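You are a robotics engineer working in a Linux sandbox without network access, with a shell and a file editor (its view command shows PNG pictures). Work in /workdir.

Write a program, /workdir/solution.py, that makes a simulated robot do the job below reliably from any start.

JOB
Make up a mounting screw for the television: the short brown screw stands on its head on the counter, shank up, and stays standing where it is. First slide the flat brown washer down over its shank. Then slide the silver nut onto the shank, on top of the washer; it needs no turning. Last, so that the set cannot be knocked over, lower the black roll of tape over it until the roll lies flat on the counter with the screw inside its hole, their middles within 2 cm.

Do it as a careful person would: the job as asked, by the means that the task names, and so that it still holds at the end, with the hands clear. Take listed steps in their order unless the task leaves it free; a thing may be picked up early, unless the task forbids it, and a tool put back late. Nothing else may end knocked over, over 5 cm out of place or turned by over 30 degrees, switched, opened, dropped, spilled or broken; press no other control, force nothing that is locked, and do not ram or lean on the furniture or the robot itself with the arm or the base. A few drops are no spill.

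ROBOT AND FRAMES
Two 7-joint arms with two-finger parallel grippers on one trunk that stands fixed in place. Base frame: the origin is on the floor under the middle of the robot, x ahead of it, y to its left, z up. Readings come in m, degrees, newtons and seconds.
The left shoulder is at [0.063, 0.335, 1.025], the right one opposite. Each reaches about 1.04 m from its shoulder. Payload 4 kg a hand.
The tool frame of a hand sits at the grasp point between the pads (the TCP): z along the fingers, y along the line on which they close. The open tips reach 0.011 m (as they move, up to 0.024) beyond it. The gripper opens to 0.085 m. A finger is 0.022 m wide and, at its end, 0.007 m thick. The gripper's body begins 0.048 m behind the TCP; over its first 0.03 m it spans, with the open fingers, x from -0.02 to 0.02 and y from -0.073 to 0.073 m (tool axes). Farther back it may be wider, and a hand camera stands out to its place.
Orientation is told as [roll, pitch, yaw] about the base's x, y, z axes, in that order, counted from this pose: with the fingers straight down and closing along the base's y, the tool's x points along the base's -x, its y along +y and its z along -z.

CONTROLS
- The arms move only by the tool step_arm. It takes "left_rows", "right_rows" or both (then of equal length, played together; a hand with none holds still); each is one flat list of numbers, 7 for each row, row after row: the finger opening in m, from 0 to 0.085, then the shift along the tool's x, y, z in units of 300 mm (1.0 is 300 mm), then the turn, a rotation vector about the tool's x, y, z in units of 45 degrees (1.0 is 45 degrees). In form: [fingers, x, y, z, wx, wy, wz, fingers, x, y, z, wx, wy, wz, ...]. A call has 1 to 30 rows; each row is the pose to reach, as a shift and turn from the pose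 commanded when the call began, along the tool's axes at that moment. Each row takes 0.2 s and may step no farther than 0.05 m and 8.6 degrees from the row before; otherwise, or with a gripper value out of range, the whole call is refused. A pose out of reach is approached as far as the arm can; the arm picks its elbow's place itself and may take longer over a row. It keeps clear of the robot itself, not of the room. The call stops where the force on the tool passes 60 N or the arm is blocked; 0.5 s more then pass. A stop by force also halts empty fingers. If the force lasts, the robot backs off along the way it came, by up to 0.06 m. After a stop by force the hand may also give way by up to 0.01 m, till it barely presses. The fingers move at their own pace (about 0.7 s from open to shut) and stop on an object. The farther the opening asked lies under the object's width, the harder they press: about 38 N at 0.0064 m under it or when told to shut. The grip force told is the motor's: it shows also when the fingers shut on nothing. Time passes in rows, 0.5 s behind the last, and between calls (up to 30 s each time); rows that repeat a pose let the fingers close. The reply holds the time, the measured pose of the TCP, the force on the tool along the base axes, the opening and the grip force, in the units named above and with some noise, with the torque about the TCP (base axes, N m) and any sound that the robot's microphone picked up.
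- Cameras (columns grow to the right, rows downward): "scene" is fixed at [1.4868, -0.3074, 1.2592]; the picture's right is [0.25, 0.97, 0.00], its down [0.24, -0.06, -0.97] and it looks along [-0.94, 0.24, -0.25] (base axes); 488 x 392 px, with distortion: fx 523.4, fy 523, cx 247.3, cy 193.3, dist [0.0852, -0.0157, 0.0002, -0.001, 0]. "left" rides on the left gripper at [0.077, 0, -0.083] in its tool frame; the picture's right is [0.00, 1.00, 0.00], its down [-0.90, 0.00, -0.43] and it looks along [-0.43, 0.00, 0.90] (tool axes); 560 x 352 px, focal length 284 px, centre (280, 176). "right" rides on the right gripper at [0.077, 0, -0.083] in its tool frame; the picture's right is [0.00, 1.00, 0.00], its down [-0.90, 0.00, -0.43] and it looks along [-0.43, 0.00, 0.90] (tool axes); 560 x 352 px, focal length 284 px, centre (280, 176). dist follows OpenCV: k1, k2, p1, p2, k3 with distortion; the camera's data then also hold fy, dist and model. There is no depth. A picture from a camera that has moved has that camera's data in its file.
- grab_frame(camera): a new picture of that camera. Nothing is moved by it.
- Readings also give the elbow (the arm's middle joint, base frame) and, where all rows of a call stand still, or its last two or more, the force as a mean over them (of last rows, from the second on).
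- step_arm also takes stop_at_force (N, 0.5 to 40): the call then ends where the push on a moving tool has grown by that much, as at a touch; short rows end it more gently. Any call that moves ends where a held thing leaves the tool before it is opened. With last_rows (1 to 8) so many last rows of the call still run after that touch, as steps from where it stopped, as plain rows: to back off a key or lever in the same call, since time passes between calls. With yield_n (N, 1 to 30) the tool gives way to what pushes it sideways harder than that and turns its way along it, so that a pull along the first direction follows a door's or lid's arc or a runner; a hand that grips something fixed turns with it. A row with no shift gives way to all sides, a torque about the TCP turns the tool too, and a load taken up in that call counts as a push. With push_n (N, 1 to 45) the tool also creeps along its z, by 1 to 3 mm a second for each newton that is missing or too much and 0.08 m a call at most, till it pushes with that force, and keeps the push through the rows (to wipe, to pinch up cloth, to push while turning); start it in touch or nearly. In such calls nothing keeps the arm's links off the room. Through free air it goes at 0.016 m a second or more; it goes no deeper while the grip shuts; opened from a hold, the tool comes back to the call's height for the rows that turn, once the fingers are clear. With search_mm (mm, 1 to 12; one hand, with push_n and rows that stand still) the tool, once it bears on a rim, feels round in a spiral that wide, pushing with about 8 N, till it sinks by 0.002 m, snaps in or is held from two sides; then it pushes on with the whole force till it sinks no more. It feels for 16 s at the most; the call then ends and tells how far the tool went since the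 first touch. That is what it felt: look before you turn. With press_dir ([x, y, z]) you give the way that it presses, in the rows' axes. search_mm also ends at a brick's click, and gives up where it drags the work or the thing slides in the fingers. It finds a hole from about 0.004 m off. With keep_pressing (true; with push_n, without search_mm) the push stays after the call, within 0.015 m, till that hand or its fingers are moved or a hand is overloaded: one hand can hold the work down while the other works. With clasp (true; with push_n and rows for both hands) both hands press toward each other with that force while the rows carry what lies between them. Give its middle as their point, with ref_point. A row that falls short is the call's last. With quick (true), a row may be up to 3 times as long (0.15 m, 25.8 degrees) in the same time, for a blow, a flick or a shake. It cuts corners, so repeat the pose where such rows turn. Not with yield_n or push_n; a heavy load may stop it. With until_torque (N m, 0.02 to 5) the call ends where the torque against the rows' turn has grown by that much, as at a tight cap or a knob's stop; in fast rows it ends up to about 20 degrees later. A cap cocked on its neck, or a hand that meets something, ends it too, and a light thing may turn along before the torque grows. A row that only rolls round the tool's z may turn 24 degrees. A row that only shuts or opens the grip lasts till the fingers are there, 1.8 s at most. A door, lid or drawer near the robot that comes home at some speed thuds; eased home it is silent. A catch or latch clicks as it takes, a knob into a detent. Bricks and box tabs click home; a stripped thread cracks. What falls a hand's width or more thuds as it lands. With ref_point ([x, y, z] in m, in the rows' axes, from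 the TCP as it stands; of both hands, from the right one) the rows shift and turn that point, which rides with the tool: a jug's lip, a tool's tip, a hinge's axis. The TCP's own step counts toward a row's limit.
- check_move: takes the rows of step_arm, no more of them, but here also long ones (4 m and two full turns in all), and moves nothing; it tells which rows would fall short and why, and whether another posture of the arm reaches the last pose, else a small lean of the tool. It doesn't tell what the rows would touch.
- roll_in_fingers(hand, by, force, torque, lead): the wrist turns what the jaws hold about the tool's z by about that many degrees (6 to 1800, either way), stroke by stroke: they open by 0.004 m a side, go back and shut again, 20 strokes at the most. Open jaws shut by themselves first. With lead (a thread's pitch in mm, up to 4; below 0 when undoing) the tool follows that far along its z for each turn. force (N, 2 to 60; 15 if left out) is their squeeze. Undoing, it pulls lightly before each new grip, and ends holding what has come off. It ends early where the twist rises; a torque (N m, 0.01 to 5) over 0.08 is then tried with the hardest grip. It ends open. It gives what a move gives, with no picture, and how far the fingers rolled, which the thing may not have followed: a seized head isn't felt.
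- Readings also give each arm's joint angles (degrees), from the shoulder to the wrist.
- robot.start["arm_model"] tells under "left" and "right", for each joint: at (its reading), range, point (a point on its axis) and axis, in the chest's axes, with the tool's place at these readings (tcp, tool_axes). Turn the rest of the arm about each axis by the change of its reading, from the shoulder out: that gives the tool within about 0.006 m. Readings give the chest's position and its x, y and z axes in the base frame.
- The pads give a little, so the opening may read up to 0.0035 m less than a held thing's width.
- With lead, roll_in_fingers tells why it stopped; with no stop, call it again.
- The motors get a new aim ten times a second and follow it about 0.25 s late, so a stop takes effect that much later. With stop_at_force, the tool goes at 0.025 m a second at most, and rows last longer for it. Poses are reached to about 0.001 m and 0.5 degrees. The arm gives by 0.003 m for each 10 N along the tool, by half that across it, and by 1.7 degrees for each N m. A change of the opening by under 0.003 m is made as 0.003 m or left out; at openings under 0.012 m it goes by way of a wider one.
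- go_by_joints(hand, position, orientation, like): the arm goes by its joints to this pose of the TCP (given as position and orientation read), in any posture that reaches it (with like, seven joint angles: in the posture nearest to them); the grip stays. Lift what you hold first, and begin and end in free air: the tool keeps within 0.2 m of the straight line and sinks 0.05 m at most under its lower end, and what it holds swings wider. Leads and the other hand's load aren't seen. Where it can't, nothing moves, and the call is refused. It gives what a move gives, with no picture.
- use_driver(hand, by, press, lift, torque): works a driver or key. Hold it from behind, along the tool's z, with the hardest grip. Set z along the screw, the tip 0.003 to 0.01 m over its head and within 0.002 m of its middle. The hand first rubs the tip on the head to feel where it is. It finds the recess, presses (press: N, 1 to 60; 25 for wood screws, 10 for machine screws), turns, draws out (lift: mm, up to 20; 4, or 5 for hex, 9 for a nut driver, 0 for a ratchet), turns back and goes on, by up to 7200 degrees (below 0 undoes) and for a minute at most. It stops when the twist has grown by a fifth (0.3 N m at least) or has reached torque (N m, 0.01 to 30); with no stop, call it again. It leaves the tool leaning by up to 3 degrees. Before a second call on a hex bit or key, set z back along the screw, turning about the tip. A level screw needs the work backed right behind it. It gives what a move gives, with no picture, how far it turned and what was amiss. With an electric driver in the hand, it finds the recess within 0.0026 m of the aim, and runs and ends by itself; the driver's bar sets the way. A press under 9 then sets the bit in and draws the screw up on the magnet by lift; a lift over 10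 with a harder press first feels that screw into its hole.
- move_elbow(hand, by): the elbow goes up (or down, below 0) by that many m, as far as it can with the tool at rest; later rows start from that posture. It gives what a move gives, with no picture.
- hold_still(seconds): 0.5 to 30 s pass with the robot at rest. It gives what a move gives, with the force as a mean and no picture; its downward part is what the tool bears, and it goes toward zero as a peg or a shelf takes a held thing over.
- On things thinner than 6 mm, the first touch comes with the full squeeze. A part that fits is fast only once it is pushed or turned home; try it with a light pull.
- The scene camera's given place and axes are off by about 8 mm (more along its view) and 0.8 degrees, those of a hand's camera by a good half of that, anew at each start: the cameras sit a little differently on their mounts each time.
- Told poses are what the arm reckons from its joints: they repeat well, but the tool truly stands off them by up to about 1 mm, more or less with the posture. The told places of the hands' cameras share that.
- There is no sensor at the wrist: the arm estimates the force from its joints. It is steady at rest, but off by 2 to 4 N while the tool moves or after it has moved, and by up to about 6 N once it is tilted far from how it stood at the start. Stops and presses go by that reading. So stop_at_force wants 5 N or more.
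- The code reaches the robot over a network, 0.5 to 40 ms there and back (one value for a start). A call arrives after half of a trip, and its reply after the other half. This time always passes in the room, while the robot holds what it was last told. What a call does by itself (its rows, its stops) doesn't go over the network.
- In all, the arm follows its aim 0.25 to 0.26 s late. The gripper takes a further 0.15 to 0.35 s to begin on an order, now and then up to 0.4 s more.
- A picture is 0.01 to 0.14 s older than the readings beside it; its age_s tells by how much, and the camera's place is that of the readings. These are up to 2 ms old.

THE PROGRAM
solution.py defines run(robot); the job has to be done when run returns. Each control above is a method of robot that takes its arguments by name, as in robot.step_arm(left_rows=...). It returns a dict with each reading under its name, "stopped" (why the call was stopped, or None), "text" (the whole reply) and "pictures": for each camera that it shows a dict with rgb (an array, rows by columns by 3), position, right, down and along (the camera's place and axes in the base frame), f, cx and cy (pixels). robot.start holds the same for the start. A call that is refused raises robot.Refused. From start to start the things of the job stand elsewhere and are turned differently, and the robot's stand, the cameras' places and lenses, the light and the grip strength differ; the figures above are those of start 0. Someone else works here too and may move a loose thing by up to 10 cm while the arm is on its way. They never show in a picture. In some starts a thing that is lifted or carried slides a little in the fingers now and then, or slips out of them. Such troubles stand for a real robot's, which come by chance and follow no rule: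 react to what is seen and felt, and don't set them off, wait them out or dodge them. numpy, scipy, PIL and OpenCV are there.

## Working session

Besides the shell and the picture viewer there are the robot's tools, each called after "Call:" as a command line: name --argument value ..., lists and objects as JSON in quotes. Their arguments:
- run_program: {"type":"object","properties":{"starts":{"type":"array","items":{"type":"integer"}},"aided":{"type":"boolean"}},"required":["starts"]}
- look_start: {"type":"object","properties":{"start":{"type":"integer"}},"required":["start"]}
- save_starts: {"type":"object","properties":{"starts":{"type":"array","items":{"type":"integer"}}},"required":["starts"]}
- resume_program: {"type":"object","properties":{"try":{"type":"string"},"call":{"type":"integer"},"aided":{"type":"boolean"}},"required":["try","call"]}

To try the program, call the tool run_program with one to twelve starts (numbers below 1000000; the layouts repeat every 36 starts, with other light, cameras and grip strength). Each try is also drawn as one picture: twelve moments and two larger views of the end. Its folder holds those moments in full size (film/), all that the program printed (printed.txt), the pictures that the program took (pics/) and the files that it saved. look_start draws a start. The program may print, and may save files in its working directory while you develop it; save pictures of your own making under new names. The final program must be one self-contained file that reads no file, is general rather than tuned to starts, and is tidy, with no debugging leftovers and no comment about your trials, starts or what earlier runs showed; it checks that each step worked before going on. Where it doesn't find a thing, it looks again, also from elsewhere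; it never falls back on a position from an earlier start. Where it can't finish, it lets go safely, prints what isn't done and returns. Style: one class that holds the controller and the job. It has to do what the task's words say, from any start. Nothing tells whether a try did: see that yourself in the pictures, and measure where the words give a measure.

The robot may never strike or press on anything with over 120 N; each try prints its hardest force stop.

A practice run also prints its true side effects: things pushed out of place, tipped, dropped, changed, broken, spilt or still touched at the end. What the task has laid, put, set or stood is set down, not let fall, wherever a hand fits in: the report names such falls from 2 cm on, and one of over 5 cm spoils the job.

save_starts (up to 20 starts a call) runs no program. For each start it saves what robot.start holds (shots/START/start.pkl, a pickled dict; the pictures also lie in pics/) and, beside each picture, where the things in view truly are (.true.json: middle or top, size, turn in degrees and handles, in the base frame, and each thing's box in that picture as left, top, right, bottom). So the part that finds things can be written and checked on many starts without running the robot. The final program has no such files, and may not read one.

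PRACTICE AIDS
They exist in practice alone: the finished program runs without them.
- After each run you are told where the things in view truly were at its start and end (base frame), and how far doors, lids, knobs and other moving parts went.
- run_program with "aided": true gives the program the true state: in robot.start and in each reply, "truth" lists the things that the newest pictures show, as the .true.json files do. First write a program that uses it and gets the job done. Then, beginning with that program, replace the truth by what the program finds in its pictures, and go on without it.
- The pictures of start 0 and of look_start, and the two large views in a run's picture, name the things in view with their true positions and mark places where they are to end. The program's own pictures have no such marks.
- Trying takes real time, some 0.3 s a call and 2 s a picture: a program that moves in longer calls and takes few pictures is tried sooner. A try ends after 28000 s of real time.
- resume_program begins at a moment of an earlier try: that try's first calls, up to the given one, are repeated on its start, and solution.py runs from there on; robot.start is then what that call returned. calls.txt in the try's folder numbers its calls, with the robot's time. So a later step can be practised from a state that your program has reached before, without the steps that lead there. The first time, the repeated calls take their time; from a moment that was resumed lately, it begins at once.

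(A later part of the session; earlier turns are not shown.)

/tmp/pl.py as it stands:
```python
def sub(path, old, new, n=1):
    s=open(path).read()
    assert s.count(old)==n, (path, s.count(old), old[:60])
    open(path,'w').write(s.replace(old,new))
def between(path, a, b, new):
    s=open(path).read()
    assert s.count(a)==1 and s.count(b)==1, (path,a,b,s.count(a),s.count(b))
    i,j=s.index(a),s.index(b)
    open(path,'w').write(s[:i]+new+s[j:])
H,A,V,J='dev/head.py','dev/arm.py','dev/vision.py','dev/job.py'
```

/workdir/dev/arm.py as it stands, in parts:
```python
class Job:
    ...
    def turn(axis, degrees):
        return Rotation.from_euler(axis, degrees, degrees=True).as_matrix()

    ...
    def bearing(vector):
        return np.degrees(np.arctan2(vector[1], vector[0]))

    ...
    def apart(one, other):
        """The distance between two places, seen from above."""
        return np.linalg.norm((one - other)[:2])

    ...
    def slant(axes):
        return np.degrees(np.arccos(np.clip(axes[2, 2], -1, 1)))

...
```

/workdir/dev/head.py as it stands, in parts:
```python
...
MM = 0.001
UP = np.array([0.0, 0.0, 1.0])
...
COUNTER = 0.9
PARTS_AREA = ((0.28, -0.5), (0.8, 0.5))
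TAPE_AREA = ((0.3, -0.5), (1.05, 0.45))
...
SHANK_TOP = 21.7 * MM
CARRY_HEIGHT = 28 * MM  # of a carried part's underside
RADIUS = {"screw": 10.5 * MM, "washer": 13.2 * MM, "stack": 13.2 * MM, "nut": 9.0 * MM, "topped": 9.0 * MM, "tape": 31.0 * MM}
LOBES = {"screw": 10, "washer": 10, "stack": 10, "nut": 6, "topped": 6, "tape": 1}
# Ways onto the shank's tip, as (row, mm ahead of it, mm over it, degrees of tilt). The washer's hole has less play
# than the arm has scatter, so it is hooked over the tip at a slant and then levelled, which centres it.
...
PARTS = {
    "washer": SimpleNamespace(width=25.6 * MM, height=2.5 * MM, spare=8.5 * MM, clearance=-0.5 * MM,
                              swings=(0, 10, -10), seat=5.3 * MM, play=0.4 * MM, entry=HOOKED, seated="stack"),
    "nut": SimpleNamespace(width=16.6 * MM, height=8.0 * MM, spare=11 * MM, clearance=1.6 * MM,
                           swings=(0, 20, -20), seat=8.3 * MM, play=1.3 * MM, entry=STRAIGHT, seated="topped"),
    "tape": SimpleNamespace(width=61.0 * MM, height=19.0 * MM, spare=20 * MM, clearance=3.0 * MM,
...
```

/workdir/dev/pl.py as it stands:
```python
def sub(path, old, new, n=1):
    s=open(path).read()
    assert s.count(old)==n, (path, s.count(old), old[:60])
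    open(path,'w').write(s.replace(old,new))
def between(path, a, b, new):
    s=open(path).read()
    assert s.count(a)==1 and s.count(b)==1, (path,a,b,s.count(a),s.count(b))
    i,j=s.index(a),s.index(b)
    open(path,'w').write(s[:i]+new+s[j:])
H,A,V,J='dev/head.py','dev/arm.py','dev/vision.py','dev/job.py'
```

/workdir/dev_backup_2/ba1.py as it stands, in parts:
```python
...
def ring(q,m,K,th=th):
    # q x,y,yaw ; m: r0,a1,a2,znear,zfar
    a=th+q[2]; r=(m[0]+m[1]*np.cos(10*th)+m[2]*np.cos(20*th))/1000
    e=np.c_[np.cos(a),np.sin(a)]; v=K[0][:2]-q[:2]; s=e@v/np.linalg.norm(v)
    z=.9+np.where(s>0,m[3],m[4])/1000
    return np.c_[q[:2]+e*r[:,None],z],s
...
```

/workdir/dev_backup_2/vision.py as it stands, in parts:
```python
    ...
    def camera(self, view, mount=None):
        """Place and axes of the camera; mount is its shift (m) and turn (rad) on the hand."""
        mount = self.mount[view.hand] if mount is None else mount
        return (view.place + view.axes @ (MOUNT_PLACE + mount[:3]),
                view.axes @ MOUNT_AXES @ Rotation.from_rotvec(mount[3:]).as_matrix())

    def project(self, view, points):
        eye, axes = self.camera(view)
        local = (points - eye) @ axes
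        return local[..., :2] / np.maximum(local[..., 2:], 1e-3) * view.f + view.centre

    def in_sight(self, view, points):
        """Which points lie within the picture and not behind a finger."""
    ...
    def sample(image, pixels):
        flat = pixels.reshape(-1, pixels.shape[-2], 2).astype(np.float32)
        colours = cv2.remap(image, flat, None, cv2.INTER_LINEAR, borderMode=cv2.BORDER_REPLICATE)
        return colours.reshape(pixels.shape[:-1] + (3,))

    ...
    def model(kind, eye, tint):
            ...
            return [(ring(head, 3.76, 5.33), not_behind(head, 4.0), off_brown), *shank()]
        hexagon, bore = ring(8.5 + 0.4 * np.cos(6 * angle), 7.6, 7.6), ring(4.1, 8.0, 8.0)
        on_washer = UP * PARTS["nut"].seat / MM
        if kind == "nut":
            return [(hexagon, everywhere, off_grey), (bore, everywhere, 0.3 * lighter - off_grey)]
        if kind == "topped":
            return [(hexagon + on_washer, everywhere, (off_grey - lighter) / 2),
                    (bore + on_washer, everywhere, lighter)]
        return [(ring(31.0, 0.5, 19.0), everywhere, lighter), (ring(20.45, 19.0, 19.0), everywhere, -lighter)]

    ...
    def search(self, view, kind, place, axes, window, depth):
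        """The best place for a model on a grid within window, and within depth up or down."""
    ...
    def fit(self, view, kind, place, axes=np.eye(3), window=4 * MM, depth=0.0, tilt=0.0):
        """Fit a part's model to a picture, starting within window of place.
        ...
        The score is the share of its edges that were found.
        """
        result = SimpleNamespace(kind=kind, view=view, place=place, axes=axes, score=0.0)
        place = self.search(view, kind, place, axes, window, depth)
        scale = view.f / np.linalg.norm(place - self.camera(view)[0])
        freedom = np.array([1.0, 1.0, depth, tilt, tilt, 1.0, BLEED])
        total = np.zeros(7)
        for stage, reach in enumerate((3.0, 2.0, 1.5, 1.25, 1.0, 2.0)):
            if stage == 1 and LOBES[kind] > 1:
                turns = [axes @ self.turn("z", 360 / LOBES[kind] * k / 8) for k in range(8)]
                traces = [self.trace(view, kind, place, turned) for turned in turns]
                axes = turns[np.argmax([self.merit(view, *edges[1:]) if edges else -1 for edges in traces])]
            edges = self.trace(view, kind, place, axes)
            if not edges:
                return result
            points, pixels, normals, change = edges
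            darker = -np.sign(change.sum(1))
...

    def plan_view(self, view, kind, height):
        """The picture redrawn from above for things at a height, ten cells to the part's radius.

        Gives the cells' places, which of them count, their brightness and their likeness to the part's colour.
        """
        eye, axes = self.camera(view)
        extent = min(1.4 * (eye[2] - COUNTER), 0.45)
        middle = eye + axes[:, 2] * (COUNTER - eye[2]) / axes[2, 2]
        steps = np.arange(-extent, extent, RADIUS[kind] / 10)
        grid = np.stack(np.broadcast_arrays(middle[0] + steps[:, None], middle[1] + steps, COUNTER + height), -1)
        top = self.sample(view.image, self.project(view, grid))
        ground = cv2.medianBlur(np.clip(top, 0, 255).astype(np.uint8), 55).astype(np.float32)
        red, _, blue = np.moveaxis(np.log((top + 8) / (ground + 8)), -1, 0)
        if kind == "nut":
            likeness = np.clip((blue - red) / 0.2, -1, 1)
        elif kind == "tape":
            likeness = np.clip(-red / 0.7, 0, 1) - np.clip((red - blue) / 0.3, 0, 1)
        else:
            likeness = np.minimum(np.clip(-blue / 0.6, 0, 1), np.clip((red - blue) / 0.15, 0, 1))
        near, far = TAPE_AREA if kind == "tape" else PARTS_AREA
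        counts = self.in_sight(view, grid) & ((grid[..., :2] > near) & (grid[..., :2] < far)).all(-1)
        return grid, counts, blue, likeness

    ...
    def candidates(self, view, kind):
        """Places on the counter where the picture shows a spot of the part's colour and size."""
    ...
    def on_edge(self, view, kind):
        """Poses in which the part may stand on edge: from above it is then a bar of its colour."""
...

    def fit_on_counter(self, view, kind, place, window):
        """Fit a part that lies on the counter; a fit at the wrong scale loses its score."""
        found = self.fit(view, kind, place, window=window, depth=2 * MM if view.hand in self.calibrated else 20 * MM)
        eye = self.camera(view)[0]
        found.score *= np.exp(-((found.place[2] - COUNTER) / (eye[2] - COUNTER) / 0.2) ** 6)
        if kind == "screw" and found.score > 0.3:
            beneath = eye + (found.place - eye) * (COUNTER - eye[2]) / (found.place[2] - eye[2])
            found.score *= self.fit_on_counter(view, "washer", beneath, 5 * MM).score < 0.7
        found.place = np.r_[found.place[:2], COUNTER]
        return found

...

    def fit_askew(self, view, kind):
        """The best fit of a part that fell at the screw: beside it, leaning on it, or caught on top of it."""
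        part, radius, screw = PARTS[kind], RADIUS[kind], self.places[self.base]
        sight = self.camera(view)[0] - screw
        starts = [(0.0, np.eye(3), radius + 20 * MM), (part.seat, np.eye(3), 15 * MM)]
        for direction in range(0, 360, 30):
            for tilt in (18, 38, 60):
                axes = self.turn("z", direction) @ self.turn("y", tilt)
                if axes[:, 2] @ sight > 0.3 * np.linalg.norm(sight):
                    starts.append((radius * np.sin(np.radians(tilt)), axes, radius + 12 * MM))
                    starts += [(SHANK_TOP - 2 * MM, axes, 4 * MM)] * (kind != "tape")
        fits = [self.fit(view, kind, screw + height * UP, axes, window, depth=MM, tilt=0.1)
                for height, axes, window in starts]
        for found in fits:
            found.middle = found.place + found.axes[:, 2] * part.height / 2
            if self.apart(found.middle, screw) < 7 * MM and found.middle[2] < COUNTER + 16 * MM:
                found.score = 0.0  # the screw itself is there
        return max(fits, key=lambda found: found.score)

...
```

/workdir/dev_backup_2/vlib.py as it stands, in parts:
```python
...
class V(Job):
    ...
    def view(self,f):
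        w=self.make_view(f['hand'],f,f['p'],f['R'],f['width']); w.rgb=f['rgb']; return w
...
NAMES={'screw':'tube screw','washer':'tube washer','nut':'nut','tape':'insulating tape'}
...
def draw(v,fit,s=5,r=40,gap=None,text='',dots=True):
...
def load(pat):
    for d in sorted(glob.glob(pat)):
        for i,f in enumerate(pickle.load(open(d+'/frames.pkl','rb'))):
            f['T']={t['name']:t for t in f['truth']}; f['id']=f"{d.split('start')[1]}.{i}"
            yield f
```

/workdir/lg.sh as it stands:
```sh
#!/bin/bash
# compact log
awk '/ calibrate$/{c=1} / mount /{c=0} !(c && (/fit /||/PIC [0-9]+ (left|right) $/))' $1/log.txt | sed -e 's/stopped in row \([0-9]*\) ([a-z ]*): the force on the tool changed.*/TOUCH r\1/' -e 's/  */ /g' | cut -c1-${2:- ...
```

View /workdir/view/a.png

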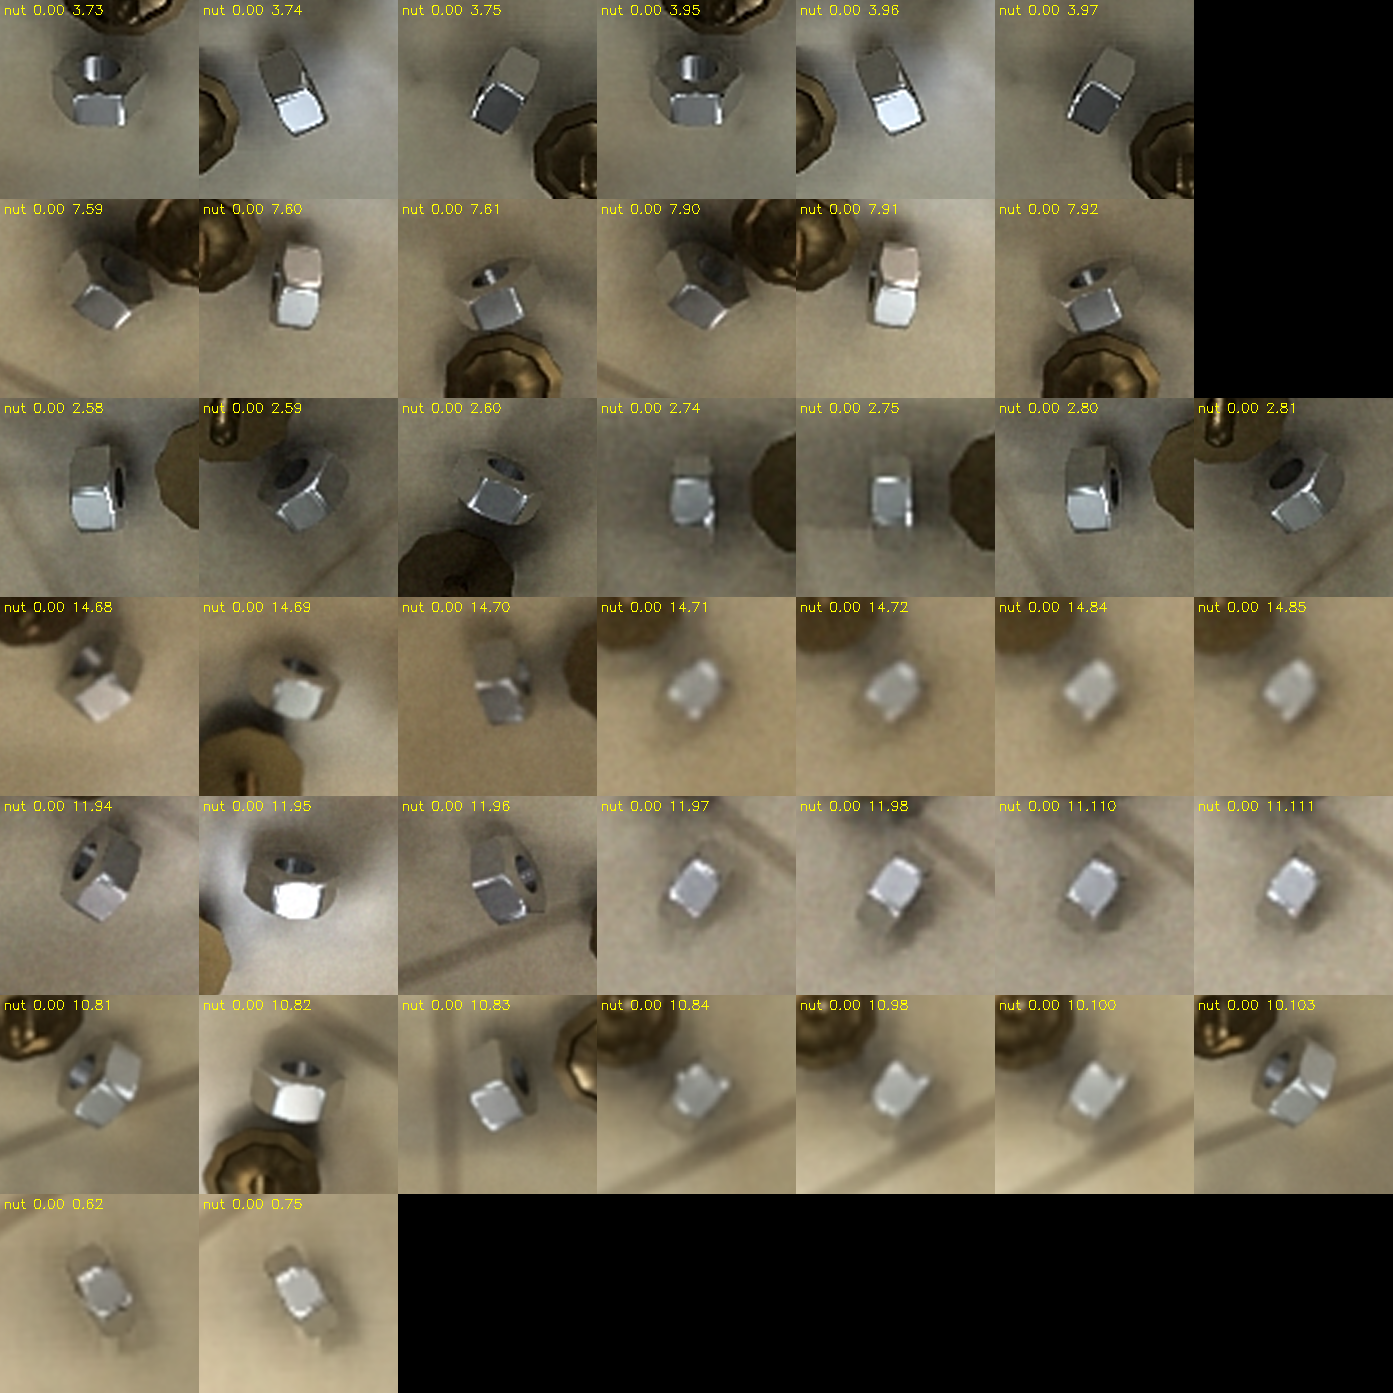

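```bash
cd /workdir; ./lg.sh runs/023_start9 | awk '/ 346.2 find_on_edge/{c=1} c' | grep -v -e " fit " -e hints | head -24; cat > /tmp/t9.py <<'EOF'
exec(open('/workdir/dev/vlib.py').read())
v=V(); row=[]
for f in load('runs/023_start9'):
    if 'tube washer' not in f['T']: continue
    t=f['T']['tube washer']
    if 80<t['tilt']<100 and (f['tag'].endswith('look_over') or f['tag'].endswith('find_askew') or f['tag'].endswith('is_seated')) and f['t']<405:
        w=v.view(f); v.mount[f['hand']]=f['mount']; c=np.array(t['centre'])
        if not v.in_sight(w,c[None])[0]: continue
        dist=np.linalg.norm(v.camera(w)[0]-c)
        oe=[(round(float(o.score),2),round(v.apart(o.middle,c)*1000)) for o in v.on_edge(w,'washer')]
        print(f['id'],f['tag'][-12:],round(dist,2),oe)
        r=SimpleNamespace(view=w,place=c,kind='nut',axes=np.eye(3),score=0)
        row.append(draw(v,r,s=280/(2*(10/dist)),r=10/dist,text=f['id'],dots=False)[:279,:279])
row+= [row[0]*0]*10
cv2.imwrite('view/a.png',np.vstack([np.hstack(row[:5]),np.hstack(row[5:10])]))
EOF
python3 /tmp/t9.py
```

```text
 346.2 find_on_edge washer
 346.2 park
 359.3 calibrate
 359.3 mount [ 2.3 -1.38 -5.63] [ 0.1 0.35 -0.07] [506.95 117.14 900. ]
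 359.3 look_over [0.35 0.15 0.91]
 362.5 PIC 59 left 
 362.5 park
 365.4 calibrate
 390.8 mount [3.11 3. 3.45] [ 0.03 0.1 -0.05] [507.5 117.52 900. ]
 390.8 look_over [ 0.44 -0.42 0.91]
 396.6 PIC 68 right 
 396.6 calibrate
 396.6 mount [3.11 3. 3.45] [ 0.03 0.1 -0.05] [507.5 117.52 900. ]
 396.6 look_over [ 0.44 -0.47 0.91]
 399.4 PIC 69 right 
 399.4 lay_flat washer
 403.3 move [ 0.84 0.57 27.81] [-0.3, 0.8, 3.1] 0.0452 TOUCH r6
 405.2 release washer
 407.1 *** washer: it had to be laid flat
 407.1 put_back washer
 407.1 release washer
 408.7 locate washer
 408.7 find washer
 408.7 look_over [ 0.45 -0.48 0.9 ]
9.41 is_seated 0.17 [(-0.0, 2), (-0.38, 26), (-0.37, 25), (-0.34, 24), (-0.37, 24)]
9.42 is_seated 0.16 [(0.59, 1), (0.08, 59)]
9.43 is_seated 0.15 [(0.51, 1), (-0.71, 117), (-0.77, 113), (-0.83, 134), (-0.78, 120)]
9.44 find_askew 0.17 [(-0.01, 3), (0.13, 63), (-0.64, 203), (-0.7, 156), (-0.48, 105)]
9.46 nd/look_over 0.27 [(0.18, 1), (-0.55, 134), (-0.4, 127), (-0.77, 266), (-1.06, 239)]
9.47 nd/look_over 0.29 [(0.13, 1), (-0.36, 279), (-1.02, 278), (0.36, 332), (-0.91, 320)]
9.48 nd/look_over 0.27 [(-0.33, 129), (0.24, 1), (-0.31, 160), (-0.87, 211), (-0.16, 158)]
9.54 nd/look_over 0.36 [(-0.11, 18), (-0.24, 259), (-0.01, 275), (-0.38, 256), (-0.4, 176)]
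9.59 ge/look_over 0.28 [(0.46, 1), (0.09, 157), (0.25, 11), (-0.23, 190), (-0.28, 178)]
```

View /workdir/view/a.png

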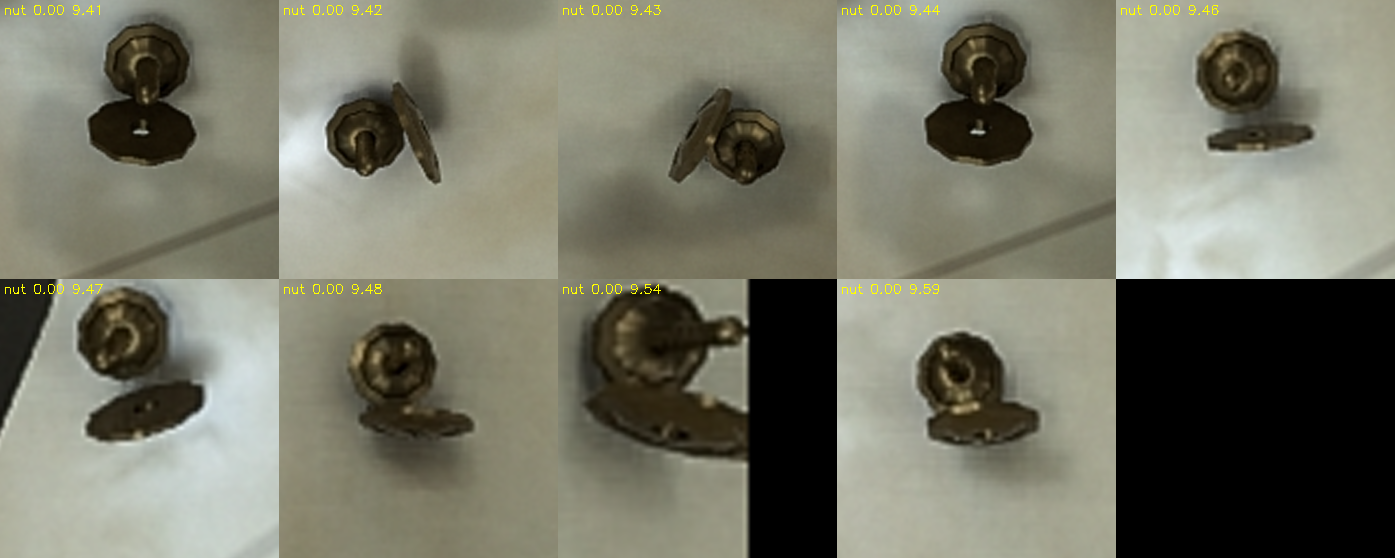

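```bash
cd /workdir; cat > /tmp/p3.py <<'EOF'
exec(open('/workdir/dev/pl.py').read())
sub(H,'''RADIUS = {"screw": 10.5 * MM, "washer": 13.2 * MM, "stack": 13.2 * MM, "nut": 9.0 * MM, "topped": 9.0 * MM, "tape": 31.0 * MM}
LOBES = {"screw": 10, "washer": 10, "stack": 10, "nut": 6, "topped": 6, "tape": 1}
''','''# What is looked for: the parts, the washer on the screw (stack), the nut on that (topped) or on its side (tipped).
RADIUS = {"screw": 10.5 * MM, "washer": 13.2 * MM, "nut": 9.0 * MM, "tape": 31.0 * MM,
          "stack": 13.2 * MM, "topped": 9.0 * MM, "tipped": 9.0 * MM}
LOBES = {"screw": 10, "washer": 10, "nut": 6, "stack": 10, "topped": 6}
''')
sub(V,"if stage == 1 and LOBES[kind] > 1:","if stage == 1 and kind in LOBES:")
sub(V,'''        return [(ring(31.0, 0.5, 19.0)''','''        if kind == "tipped":  # of its sides only the uppermost looks silver; the others mirror the counter
            square = np.c_[np.sin(angle), np.cos(angle)]
            square /= np.abs(square).max(1, keepdims=True)
            upper_side = np.c_[np.full(angle.size, -8.3), 4.6 * square[:, 0], 4.0 - 3.7 * square[:, 1]]
            return [(upper_side, everywhere, off_grey), (bore[::2], everywhere[::2], lighter)]
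        return [(ring(31.0, 0.5, 19.0)''')
between(V,"    def plan_view(self, view, kind, height):","    def fit_on_counter(",'''    def candidates(self, view, kind, standing=False):
        """Places where the picture shows a spot of the part's colour and size, as it lies flat or stands on edge."""
        height = {"screw": 5, "stack": 7, "washer": 1, "nut": 8, "tape": 15}[kind] * MM
        eye, axes = self.camera(view)
        extent = min(1.4 * (eye[2] - COUNTER), 0.45)
        middle = eye + axes[:, 2] * (COUNTER - eye[2]) / axes[2, 2]
        # The picture is redrawn from above, with ten cells to the part's radius.
        steps = np.arange(-extent, extent, RADIUS[kind] / 10)
        level = COUNTER + (15 * MM if standing else height)
        grid = np.stack(np.broadcast_arrays(middle[0] + steps[:, None], middle[1] + steps, level), -1)
        top = self.sample(view.image, self.project(view, grid))
        ground = cv2.medianBlur(np.clip(top, 0, 255).astype(np.uint8), 55).astype(np.float32)
        red, _, blue = np.moveaxis(np.log((top + 8) / (ground + 8)), -1, 0)
        if kind == "nut":
            likeness = np.clip((blue - red) / 0.2, -1, 1)
        elif kind == "tape":
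            likeness = np.clip(-red / 0.7, 0, 1) - np.clip((red - blue) / 0.3, 0, 1)
        else:
            likeness = np.minimum(np.clip(-blue / 0.6, 0, 1), np.clip((red - blue) / 0.15, 0, 1))
        distance = np.hypot(*np.mgrid[-17:18, -17:18])

        def mean(image, inner, outer):
            band = (distance >= inner) & (distance < outer)
            return cv2.filter2D(image, -1, band / band.sum())

        body = (0, 4.5) if standing else (6.5, 9.5) if kind in ("tape", "stack") else (3, 9.5)
        response = mean(likeness, *body) - mean(np.abs(likeness), 12, 17)
        if kind == "nut" and not standing:
            response = response / 2 + np.minimum(mean(blue, 5.5, 8.5) - mean(blue, 0, 3.5), 1) / 2
        near, far = TAPE_AREA if kind == "tape" else PARTS_AREA
        response *= self.in_sight(view, grid) & ((grid[..., :2] > near) & (grid[..., :2] < far)).all(-1)
        peaks = (response == cv2.dilate(response, np.ones((15, 15)))) & (response > 0.12)
        return [np.r_[place[:2], COUNTER] for place in grid[peaks][np.argsort(-response[peaks])[:5]]]

''')
s=open(V).read()
i=s.index("    def fit_askew(self, view, kind):")
s=s[:i]+'''    def fit_tilted(self, view, kind, middle, axes, window, tilt=0.0):
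        """Fit a part in any attitude, given by its middle; its two faces are alike, so the one in view is on top."""
        if axes[:, 2] @ (self.camera(view)[0] - middle) < 0:
            axes = axes @ self.turn("x", 180)
        half = axes[:, 2] * PARTS[kind].height / 2
        model = "tipped" if kind == "nut" and abs(axes[2, 2]) < 0.1 else kind
        found = self.fit(view, model, middle - half, axes, window, depth=0.01 * tilt, tilt=tilt * (model == kind))
        found.middle = found.place + found.axes[:, 2] * PARTS[kind].height / 2
        return found

    def fit_fallen(self, views, kind, spot):
        """The pose on which pictures from several sides agree best, for a part that fell near spot.

        It may lie flat, lean on the screw, stand on edge or be caught on top of the screw.
        """
        part, screw = PARTS[kind], self.places[self.base]
        starts = []
        for tilt, step in ((0, 360), (18, 30), (38, 30), (60, 30), (90, 20)):
            for direction in range(0, 180 if tilt == 90 else 360, step):
                axes = self.turn("z", direction) @ self.turn("y", tilt)
                height = (part.width * np.sin(np.radians(tilt)) + part.height * axes[2, 2]) / 2
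                starts.append((spot + height * UP, axes, RADIUS[kind] + 18 * MM))
                if tilt < 90 and self.apart(spot, screw) < 20 * MM:
                    starts.append((screw + (SHANK_TOP + part.height / 2 - 2 * MM) * UP, axes, 6 * MM))
        guesses = []
        for view in views:
            sight = self.camera(view)[0] - spot
            fits = [self.fit_tilted(view, kind, *start, tilt=0.1) for start in starts
                    if abs(start[1][:, 2] @ sight) > 0.25 * np.linalg.norm(sight)]
            # What seems to be in the very place of the screw is the screw.
            fits = [found for found in fits
                    if self.apart(found.middle, screw) > 7 * MM or found.middle[2] > COUNTER + 16 * MM]
            guesses += sorted(fits, key=lambda found: -found.score)[:4]
        for guess in guesses:
            guess.score = np.mean([self.fit_tilted(view, kind, guess.middle, guess.axes, 0).score for view in views])
        return max(guesses, key=lambda guess: guess.score)

    def free_spot(self, view, kind):
        """The place beside the screw, and not toward the counter's edge, where a picture shows the barest counter."""
        disc = np.mgrid[-12:13, -12:13, 0:1].reshape(3, -1).T / 12
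        disc = disc[np.linalg.norm(disc, axis=1) <= 1] * (RADIUS[kind] + 12 * MM)

        def clutter(spot):
            shade = np.log(self.sample(view.image, self.project(view, spot + disc)) + 20)
            return shade.std(0).mean() - 0.3 * self.in_sight(view, spot + disc).mean()

        away = [self.turn("z", direction) @ [RADIUS[kind] + 34 * MM, 0, 0] for direction in range(-90, 91, 30)]
        return min(self.places[self.base] + away, key=clutter)
'''
open(V,'w').write(s)
EOF
python3 /tmp/p3.py; cat > dev/t_fallen.py <<'EOF'
exec(open('/workdir/dev/vlib.py').read())
import re,os
from multiprocessing import Pool
def case(a):
    d,ids,kind,screw,base,t=a
    F=pickle.load(open(d+'/frames.pkl','rb')); v=V(); fs=[F[i] for i in ids]
    v.mount[fs[0]['hand']]=fs[0]['mount']; v.base=base; v.places={base:screw}
    views=[v.view(f) for f in fs]; t0=time.time()
    r=v.fit_fallen(views,kind,screw); c=np.array(t['centre'])
    tl=v.slant(r.axes); tl=min(tl,180-tl)
    sc=[round(v.fit_tilted(w,kind,r.middle,r.axes,0).score,2) for w in views]
    return f"{d[5:]:12} {ids[0]:3} {kind:6} true {((c-screw)*1000).round()} {min(t['tilt'],180-t['tilt']):3} | err {((r.middle-c)*1000).round()} tilt {tl:.0f} dir {v.bearing(r.axes[:,2]):.0f} {r.kind} {r.score:.2f} {sc} {time.time()-t0:.0f}s"
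cases=[]
for pat in sys.argv[1:]:
  for d in sorted(glob.glob(pat)):
    F=pickle.load(open(d+'/frames.pkl','rb')); L=open(d+'/log.txt').read().split('\n')
    kind=None; ids=[]
    for l in L:
        m=re.search(r' is_seated (\w+)',l)
        if m: kind=m[1]; ids=[]
        m=re.search(r' PIC (\d+)',l)
        if m: ids.append(int(m[1]))
        if 'seated False' in l and len(ids)==3:
            fs=[F[i] for i in ids]
            T={t['name']:t for f in fs for t in f['truth']}
            # the place looked at: where the tool's z meets the counter
            f=fs[0]; screw=f['p']+f['R'][:,2]*(.9-f['p'][2])/f['R'][2,2]
            t=T.get(NAMES[kind])
            if t and np.linalg.norm((t['centre']-screw)[:2])<RADIUS[kind]+.03 or '-a' in os.environ.get('O',''): cases.append((d,ids,kind,screw,'screw' if kind=='washer' else 'stack',t))
if os.environ.get('K'): cases=[c for c in cases if c[2]==os.environ['K']]
with Pool(2) as p:
    for r in p.imap(case,cases): print(r,flush=True)
EOF
OMP_NUM_THREADS=1 timeout 560 python3 dev/t_fallen.py 'runs/023*'
```

```text
023_start0    16 washer true [-37.  12.   1.]   0 | err [ 3. -1.  4.] tilt 16 dir 31 washer 0.39 [0.6, 0.15, 0.25, 0.49, 0.37, 0.21, 0.99, 0.59, 0.59, 0.54, 0.13, 0.05, 0.08] 45s
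023_start0    29 washer true [-1.  1. 22.]  31 | err [-2. -0. -1.] tilt 31 dir 177 washer 0.34 [0.57, 0.85, 0.46, 0.58, 0.56, 0.3, 0.1, 0.0, 0.0, 0.21, 0.23, 0.24] 31s
023_start0    41 washer true [-28.  -8.   1.]   0 | err [-0. -0.  0.] tilt 0 dir 174 washer 0.98 [0.97, 1.0, 1.0, 0.97, 0.92, 0.95, 1.0, 1.0] 27s
023_start0    49 washer true [-23.  21.   1.]   0 | err [-0.  0.  0.] tilt 0 dir 91 washer 0.86 [0.94, 0.92, 1.0, 0.94, 0.88, 0.95, 1.0, 1.0, 0.15] 29s
023_start10   16 washer true [-8.  4. 12.]  63 | err [ 1. -0. -1.] tilt 63 dir 151 washer 0.35 [0.85, 0.67, 0.8, 0.83, 0.71, 0.71, 0.27, 0.04, 0.0, 0.25, 0.0, 0.0, 0.0, 0.08, 0.22, 0.2] 35s
023_start10   32 washer true [-2.  0. 22.]  37 | err [ 2.  1. -1.] tilt 37 dir 145 washer 0.42 [0.8, 0.79, 0.82, 0.78, 0.77, 0.4, 0.07, 0.0, 0.0, 0.14, 0.25, 0.26] 30s
023_start10   44 washer true [-15.   9.   6.]  20 | err [ 1. -0. -1.] tilt 20 dir 149 washer 0.43 [0.79, 0.77, 0.89, 0.75, 0.76, 0.13, 0.08, 0.05, 0.0, 0.09] 22s
023_start10   65 nut    true [-18.   4.   9.]  49 | err [ 0. -0.  1.] tilt 52 dir 166 nut 0.30 [0.47, 0.71, 0.61, 0.33, 0.7, 0.45, 0.0, 0.36, 0.0, 0.0, 0.0, 0.11, 0.13] 36s
023_start10   78 nut    true [-23.  -6.   8.]  90 | err [31.  8.  1.] tilt 63 dir -4 nut 0.20 [0.2, 0.31, 0.47, 0.24, 0.29, 0.45, 0.33, 0.28, 0.0, 0.38, 0.0, 0.0, 0.0, 0.0, 0.0, 0.0, 0.0, 0.0, 0.0, 0.18, 0.32, 0.25, 0.35, 0.0, 0.45, 0.2, 0.3, 0.46] 60s
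023_start11   16 washer true [-16.  17.   1.]   0 | err [-0.  1.  0.] tilt 1 dir -54 washer 0.68 [0.86, 0.97, 1.0, 0.9, 0.91, 0.9, 0.85, 0.79, 0.22, 0.05, 0.07] 34s
023_start11   27 washer true [17.  5.  5.]  18 | err [-1.  0. -0.] tilt 17 dir 19 washer 0.37 [0.8, 0.8, 0.83, 0.79, 0.81, 0.07, 0.09, 0.0, 0.0, 0.09, 0.07, 0.1] 33s
023_start11   39 washer true [-21.  28.   1.]   0 | err [-1.  0.  0.] tilt 1 dir 52 washer 0.49 [0.95, 1.0, 0.95, 0.92, 1.0, 0.0, 0.0, 0.0, 0.0, 0.07] 30s
023_start11   78 nut    true [-17.  -9.   9.]  47 | err [ 0.  0. -1.] tilt 46 dir -156 nut 0.36 [0.34, 0.63, 0.92, 0.32, 0.67, 0.39, 0.04, 0.32, 0.31, 0.24, 0.1, 0.19, 0.18] 44s
023_start11   91 nut    true [-23. -22.   8.]  90 | err [-3. -2.  1.] tilt 59 dir -75 nut 0.19 [0.33, 0.31, 0.34, 0.33, 0.29, 0.35, 0.28, 0.31, 0.21, 0.25, 0.0, 0.0, 0.0, 0.0, 0.0, 0.0, 0.0, 0.0, 0.0, 0.32, 0.36, 0.45, 0.0, 0.3, 0.0, 0.35, 0.28, 0.32] 65s
023_start14   16 washer true [-18.   8.   5.]  17 | err [-0.  1. -0.] tilt 17 dir 146 washer 0.37 [0.8, 0.75, 0.93, 0.8, 0.81, 0.1, 0.06, 0.0, 0.0, 0.09, 0.06, 0.04] 30s
023_start14   28 washer true [  1. -26.   1.]   0 | err [ 0.  0. -0.] tilt 0 dir -17 washer 0.69 [0.98, 0.96, 0.86, 0.99, 0.96, 0.96, 0.95, 0.9, 0.0, 0.0, 0.0] 32s
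023_start14   39 washer true [-34.  22.   1.]   0 | err [ 2. -2.  4.] tilt 11 dir 108 washer 0.30 [0.63, 0.46, 0.27, 0.56, 1.0, 0.01, 0.0, 0.0, 0.0, 0.05] 23s
023_start14   65 nut    true [ -8. -23.   8.]  90 | err [5. 5. 0.] tilt 41 dir 98 nut 0.21 [0.28, 0.34, 0.32, 0.19, 0.3, 0.27, 0.35, 0.32, 0.0, 0.34, 0.39, 0.0, 0.18, 0.24, 0.0, 0.0, 0.0, 0.0, 0.0, 0.31, 0.28, 0.32, 0.35, 0.0, 0.23, 0.29, 0.24, 0.29] 67s
023_start2    16 washer true [-28.   5.   1.]   0 | err [0. 1. 1.] tilt 2 dir -26 washer 0.75 [0.93, 0.98, 0.99, 0.9, 0.91, 0.95, 0.92, 0.84, 0.23, 0.31, 0.28] 33s
023_start2    27 washer true [-34.   5.   1.]   0 | err [ 3. -0.  4.] tilt 7 dir -140 washer 0.50 [0.71, 0.27, 0.34, 0.66, 0.87, 0.76, 0.79, 0.74, 0.21, 0.09, 0.1] 35s
023_start2    38 washer true [-14. -11.   6.]  19 | err [-1.  1. -1.] tilt 19 dir -137 washer 0.40 [0.77, 0.67, 0.38, 0.83, 0.81, 0.13, 0.13, 0.19, 0.0, 0.13] 26s
023_start2    55 nut    true [ 5. 24.  8.]  90 | err [-8. -2.  1.] tilt 65 dir -36 nut 0.18 [0.17, 0.43, 0.35, 0.27, 0.47, 0.33, 0.44, 0.27, 0.0, 0.31, 0.0, 0.0, 0.0, 0.0, 0.0, 0.0, 0.0, 0.0, 0.0, 0.37, 0.41, 0.0, 0.0, 0.0, 0.2, 0.27, 0.51, 0.36] 53s
023_start3    16 washer true [-30. -25.   1.]   0 | err [-1. -0.  1.] tilt 1 dir 16 washer 0.71 [0.92, 0.91, 0.99, 0.91, 1.0, 0.93, 0.88, 0.81, 0.17, 0.16, 0.13] 31s
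023_start3    27 washer true [-19. -12.   5.]  16 | err [-1.  0.  0.] tilt 15 dir -155 washer 0.39 [0.8, 0.72, 0.82, 0.8, 0.83, 0.04, 0.06, 0.07, 0.11, 0.15, 0.14, 0.17] 33s
023_start3    70 nut    true [-25.  -6.   8.]  90 | err [22. 15.  0.] tilt 90 dir 165 tipped 0.23 [0.21, 0.17, 0.45, 0.33, 0.25, 0.48, 0.39, 0.24, 0.61, 0.21, 0.0, 0.28, 0.17, 0.0, 0.0, 0.0, 0.0, 0.0, 0.0, 0.56, 0.38, 0.34, 0.19, 0.0, 0.35, 0.27, 0.2, 0.5] 68s
023_start7    17 washer true [-11.  19.   5.]  15 | err [ 1. -0.  0.] tilt 15 dir 127 washer 0.40 [0.92, 0.81, 0.85, 0.89, 0.91, 0.01, 0.09, 0.0, 0.0, 0.04, 0.12, 0.14] 32s
023_start7    29 washer true [20. 16.  1.]   0 | err [0. 0. 0.] tilt 0 dir -81 washer 0.71 [0.99, 0.97, 0.97, 1.0, 0.89, 1.0, 1.0, 0.91, 0.02, 0.03, 0.02] 35s
023_start7    40 washer true [-23. -10.   1.]   0 | err [ 1. -0.  0.] tilt 0 dir -8 washer 0.81 [0.93, 1.0, 0.87, 0.91, 0.9, 0.91, 0.92, 0.74, 0.12] 32s
```

```bash
cd /workdir; sed -i 's/cases.append((d,ids,kind/cases.append((d,list(ids),kind/' dev/t_fallen.py; OMP_NUM_THREADS=1 timeout 560 python3 dev/t_fallen.py 'runs/023*' 'runs/021*' | grep -v "washer true.*   0 | err \[.[01]\. .[01]\. .[01]\.\] tilt [0-2] "
```

```text
023_start0    16 washer true [-37.  12.   1.]   0 | err [ 3. -1.  4.] tilt 16 dir 31 washer 0.33 [0.6, 0.15, 0.25] 9s
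023_start0    29 washer true [-1.  1. 22.]  31 | err [-2.  0. -1.] tilt 31 dir 177 washer 0.63 [0.58, 0.84, 0.46] 9s
023_start10   16 washer true [-8.  4. 12.]  63 | err [ 0. -1. -1.] tilt 64 dir 152 washer 0.79 [0.85, 0.72, 0.79] 9s
023_start10   32 washer true [-2.  0. 22.]  37 | err [ 2.  1. -1.] tilt 37 dir 145 washer 0.80 [0.8, 0.79, 0.82] 10s
023_start10   44 washer true [-15.   9.   6.]  20 | err [ 1. -0. -1.] tilt 19 dir 142 washer 0.81 [0.76, 0.8, 0.87] 9s
023_start10   65 nut    true [-18.   4.   9.]  49 | err [-0. -0.  1.] tilt 51 dir 168 nut 0.60 [0.48, 0.71, 0.6] 10s
023_start10   78 nut    true [-23.  -6.   8.]  90 | err [31.  8.  1.] tilt 63 dir -4 nut 0.33 [0.2, 0.31, 0.47] 10s
023_start11   27 washer true [17.  5.  5.]  18 | err [-1.  0. -0.] tilt 17 dir 19 washer 0.81 [0.8, 0.8, 0.83] 9s
023_start11   78 nut    true [-17.  -9.   9.]  47 | err [ 0.  0. -1.] tilt 45 dir -153 nut 0.64 [0.38, 0.64, 0.92] 10s
023_start11   91 nut    true [-23. -22.   8.]  90 | err [21. 30.  1.] tilt 62 dir 118 nut 0.27 [0.43, 0.22, 0.17] 11s
023_start14   16 washer true [-18.   8.   5.]  17 | err [0. 1. 0.] tilt 16 dir 149 washer 0.82 [0.79, 0.74, 0.94] 9s
023_start14   39 washer true [-34.  22.   1.]   0 | err [ 2. -2.  4.] tilt 11 dir 108 washer 0.45 [0.63, 0.46, 0.27] 10s
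023_start14   65 nut    true [ -8. -23.   8.]  90 | err [-3. -0.  2.] tilt 55 dir 175 nut 0.34 [0.34, 0.41, 0.26] 11s
023_start2    16 washer true [-28.   5.   1.]   0 | err [0. 1. 1.] tilt 1 dir -22 washer 0.95 [0.93, 0.97, 0.95] 10s
023_start2    27 washer true [-34.   5.   1.]   0 | err [4. 2. 4.] tilt 19 dir -86 washer 0.43 [0.39, 0.32, 0.58] 10s
023_start2    38 washer true [-14. -11.   6.]  19 | err [-1.  1. -1.] tilt 19 dir -137 washer 0.60 [0.77, 0.67, 0.38] 8s
023_start2    55 nut    true [ 5. 24.  8.]  90 | err [  1. -22.  16.] tilt 62 dir -100 nut 0.32 [0.46, 0.16, 0.35] 12s
023_start3    27 washer true [-19. -12.   5.]  16 | err [-0.  0.  1.] tilt 15 dir -154 washer 0.78 [0.8, 0.72, 0.81] 9s
023_start3    70 nut    true [-25.  -6.   8.]  90 | err [31. -1.  0.] tilt 39 dir 142 nut 0.43 [0.37, 0.61, 0.32] 10s
023_start7    17 washer true [-11.  19.   5.]  15 | err [ 1. -1.  0.] tilt 15 dir 120 washer 0.86 [0.94, 0.8, 0.85] 8s
023_start7    56 nut    true [-21.  10.   8.]  90 | err [18.  0.  0.] tilt 90 dir 180 tipped 0.37 [0.36, 0.2, 0.55] 10s
023_start9    16 washer true [-8.  3. 12.]  63 | err [ 1.  0. -0.] tilt 62 dir 159 washer 0.85 [0.83, 0.85, 0.87] 9s
023_start9    29 washer true [-15.  11.   5.]  16 | err [-0.  0.  0.] tilt 15 dir 139 washer 0.85 [0.86, 0.81, 0.89] 9s
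023_start9    41 washer true [-13.   8.  13.]  90 | err [-0. -0. -0.] tilt 90 dir -30 washer 0.81 [0.81, 0.82, 0.79] 10s
021_start0    13 washer true [ 18. -29.   1.]   0 | err [0. 0. 1.] tilt 2 dir -178 washer 0.94 [0.99, 0.92, 0.91] 9s
021_start0    35 washer true [-40.   9.   1.]   0 | err [42. -2. 12.] tilt 88 dir 160 washer 0.31 [0.23, 0.25, 0.45] 8s
021_start1    16 washer true [-33.  20.   1.]   0 | err [ 2. -1.  4.] tilt 9 dir 148 washer 0.58 [0.66, 0.61, 0.47] 8s
021_start1    27 washer true [-20.   9.   5.]  15 | err [-1.  1. -0.] tilt 16 dir 158 washer 0.82 [0.81, 0.75, 0.9] 9s
021_start1    39 washer true [-19.  11.   5.]  16 | err [-0.  1. -0.] tilt 16 dir 140 washer 0.82 [0.84, 0.75, 0.87] 8s
021_start1    56 nut    true [-19.  24.   4.]   0 | err [ 0. -0. -0.] tilt 3 dir 55 nut 0.88 [0.82, 0.86, 0.96] 10s
021_start1    67 nut    true [-34.   3.   4.]   0 | err [7. 1. 4.] tilt 36 dir -157 nut 0.30 [0.41, 0.19, 0.29] 9s
021_start1    80 nut    true [-30.   8.   4.]   0 | err [ 2. -1.  2.] tilt 9 dir 152 nut 0.80 [0.71, 0.83, 0.86] 10s
021_start10   16 washer true [-15.   7.   6.]  20 | err [ 1. -0. -1.] tilt 19 dir 157 washer 0.80 [0.7, 0.79, 0.89] 9s
021_start10   25 washer true [-38.   5.   1.]   0 | err [ 9. -2. 12.] tilt 87 dir -15 washer 0.34 [0.49, 0.24, 0.28] 8s
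021_start10   38 washer true [-8.  4. 12.]  64 | err [ 1.  0. -0.] tilt 63 dir 160 washer 0.74 [0.76, 0.74, 0.73] 8s
021_start11   38 washer true [-1.  0. 22.]  36 | err [ 1.  1. -1.] tilt 37 dir 134 washer 0.72 [0.78, 0.67, 0.73] 8s
021_start11   80 nut    true [-21. -17.   4.]   0 | err [ 0.  0. -0.] tilt 2 dir 103 nut 0.84 [0.88, 0.76, 0.87] 10s
021_start3    16 washer true [-9. -5. 12.]  64 | err [ 0.  1. -0.] tilt 62 dir -143 washer 0.62 [0.52, 0.67, 0.69] 7s
021_start3    40 washer true [-7. -7. 12.]  63 | err [ 0.  2. -0.] tilt 62 dir -147 washer 0.72 [0.61, 0.77, 0.76] 7s
021_start7    19 washer true [-15. -14.   5.]  16 | err [0. 0. 0.] tilt 16 dir -136 washer 0.80 [0.82, 0.75, 0.84] 6s
021_start7    31 washer true [-34. -24.   1.]   0 | err [ 2. -2.  4.] tilt 18 dir -86 washer 0.45 [0.37, 0.57, 0.41] 6s
021_start7    42 washer true [-6. -9. 12.]  58 | err [-0. -0. -0.] tilt 57 dir -146 washer 0.74 [0.64, 0.78, 0.8] 6s
```

```bash
cd /workdir; sed -i 's/4.6 \* square\[:, 0\], 4.0 - 3.7 \* square\[:, 1\]/4.6 * square[:, 0], 4.0 + 3.7 * square[:, 1]/' dev/vision.py; K=nut OMP_NUM_THREADS=1 timeout 560 python3 dev/t_fallen.py 'runs/023*'
```

```text
023_start10   65 nut    true [-18.   4.   9.]  49 | err [-0. -0.  1.] tilt 51 dir 168 nut 0.60 [0.48, 0.71, 0.6] 7s
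023_start10   78 nut    true [-23.  -6.   8.]  90 | err [ 0. -0.  0.] tilt 90 dir -155 tipped 0.73 [0.66, 0.79, 0.75] 8s
023_start11   78 nut    true [-17.  -9.   9.]  47 | err [ 0.  0. -1.] tilt 45 dir -153 nut 0.64 [0.38, 0.64, 0.92] 8s
023_start11   91 nut    true [-23. -22.   8.]  90 | err [2. 2. 0.] tilt 90 dir 93 tipped 0.54 [0.75, 0.23, 0.64] 7s
023_start14   65 nut    true [ -8. -23.   8.]  90 | err [ 1. -1.  0.] tilt 90 dir -103 tipped 0.51 [0.42, 0.82, 0.31] 7s
023_start2    55 nut    true [ 5. 24.  8.]  90 | err [-0.  1.  0.] tilt 90 dir 76 tipped 0.82 [0.83, 0.84, 0.79] 7s
023_start3    70 nut    true [-25.  -6.   8.]  90 | err [0. 0. 0.] tilt 90 dir -145 tipped 0.71 [0.61, 0.71, 0.83] 6s
023_start7    56 nut    true [-21.  10.   8.]  90 | err [1. 0. 0.] tilt 90 dir -9 tipped 0.74 [0.72, 0.64, 0.86] 6s
```

```bash
cd /workdir; cat > dev/t_stand.py <<'EOF'
exec(open('/workdir/dev/vlib.py').read())
v=V()
for d in sorted(glob.glob('runs/02[013]_*')):
  out=[]
  if not glob.glob(d+'/frames.pkl'): continue
  for f in load(d):
    for kind in ('nut','washer'):
        t=f['T'].get(NAMES[kind])
        if t and 80<t['tilt']<100 and f['tag'].endswith('look_over') and t['centre'][2]>.8:
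            w=v.view(f); v.mount[f['hand']]=f['mount']; c=np.array(t['centre'])
            if not v.in_sight(w,c[None])[0]: continue
            off=v.apart(v.camera(w)[0],c)
            if off>.13: continue
            cs=[x for x in v.candidates(w,kind,True) if v.apart(x,c)<.15]
            out.append(f"{kind[0]}{off*100:.0f}:"+','.join(f'{v.apart(x,c)*1000:.0f}' for x in cs))
  if out: print(d[5:],' '.join(out[:9]))
EOF
python3 dev/t_stand.py
```

```text
021_start0 n3:1,116,111,31,47 n1:1,33,41,82,70 n3:0,112,31,45,116
021_start10 w1:49,130 w9:51,103,4 w0:48,130
021_start11 n3:1,63,88,48,55 n2:0,45,38,136 n3:1,87,63,47,35 n7:0,41,98,59 n2:1,46,37,149,140
021_start3 w1:48,1,117,129 w0:50,0,116,128
021_start7 w1:47,2,113 w6:50,2 w0:45,125,129,5 w0:37,122,5 w6:38,2
023_start0 n2:1,42,72 n9:0 n0:1,56,42,73
023_start10 n2:1,91,109 n8:1,96,119,106,74 n0:1,117,147 n12:0,122,86 n0:0,117,78
023_start11 n3:2,58,65,76,49 n4:2,57,51,67,147 n0:2,72,49,147 n0:2,74,48,148 n0:2,73,148,91 n7:1,55,77,145
023_start14 n2:1 n1:1,138,116 n0:1,116,133 n0:1,117,133 n0:2,117 n0:1,131,117
023_start2 n3:3,124 n4:3 n1:2,108,130 n1:1,109,128
023_start3 n1:2,148,116,138 n9:2 n12:1,131,146,124 n12:1,124,137,146 n1:1,135,118 n0:2,135,148
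023_start7 n2:1,130,131 n7:1 n10:121,109,129,1,106 n0:1,126,116 n0:127,1
023_start9 w5:13,129 w13:14,41 w9:9 w9:7 w9:10 w9:7 w9:9 w9:7 w9:10
```

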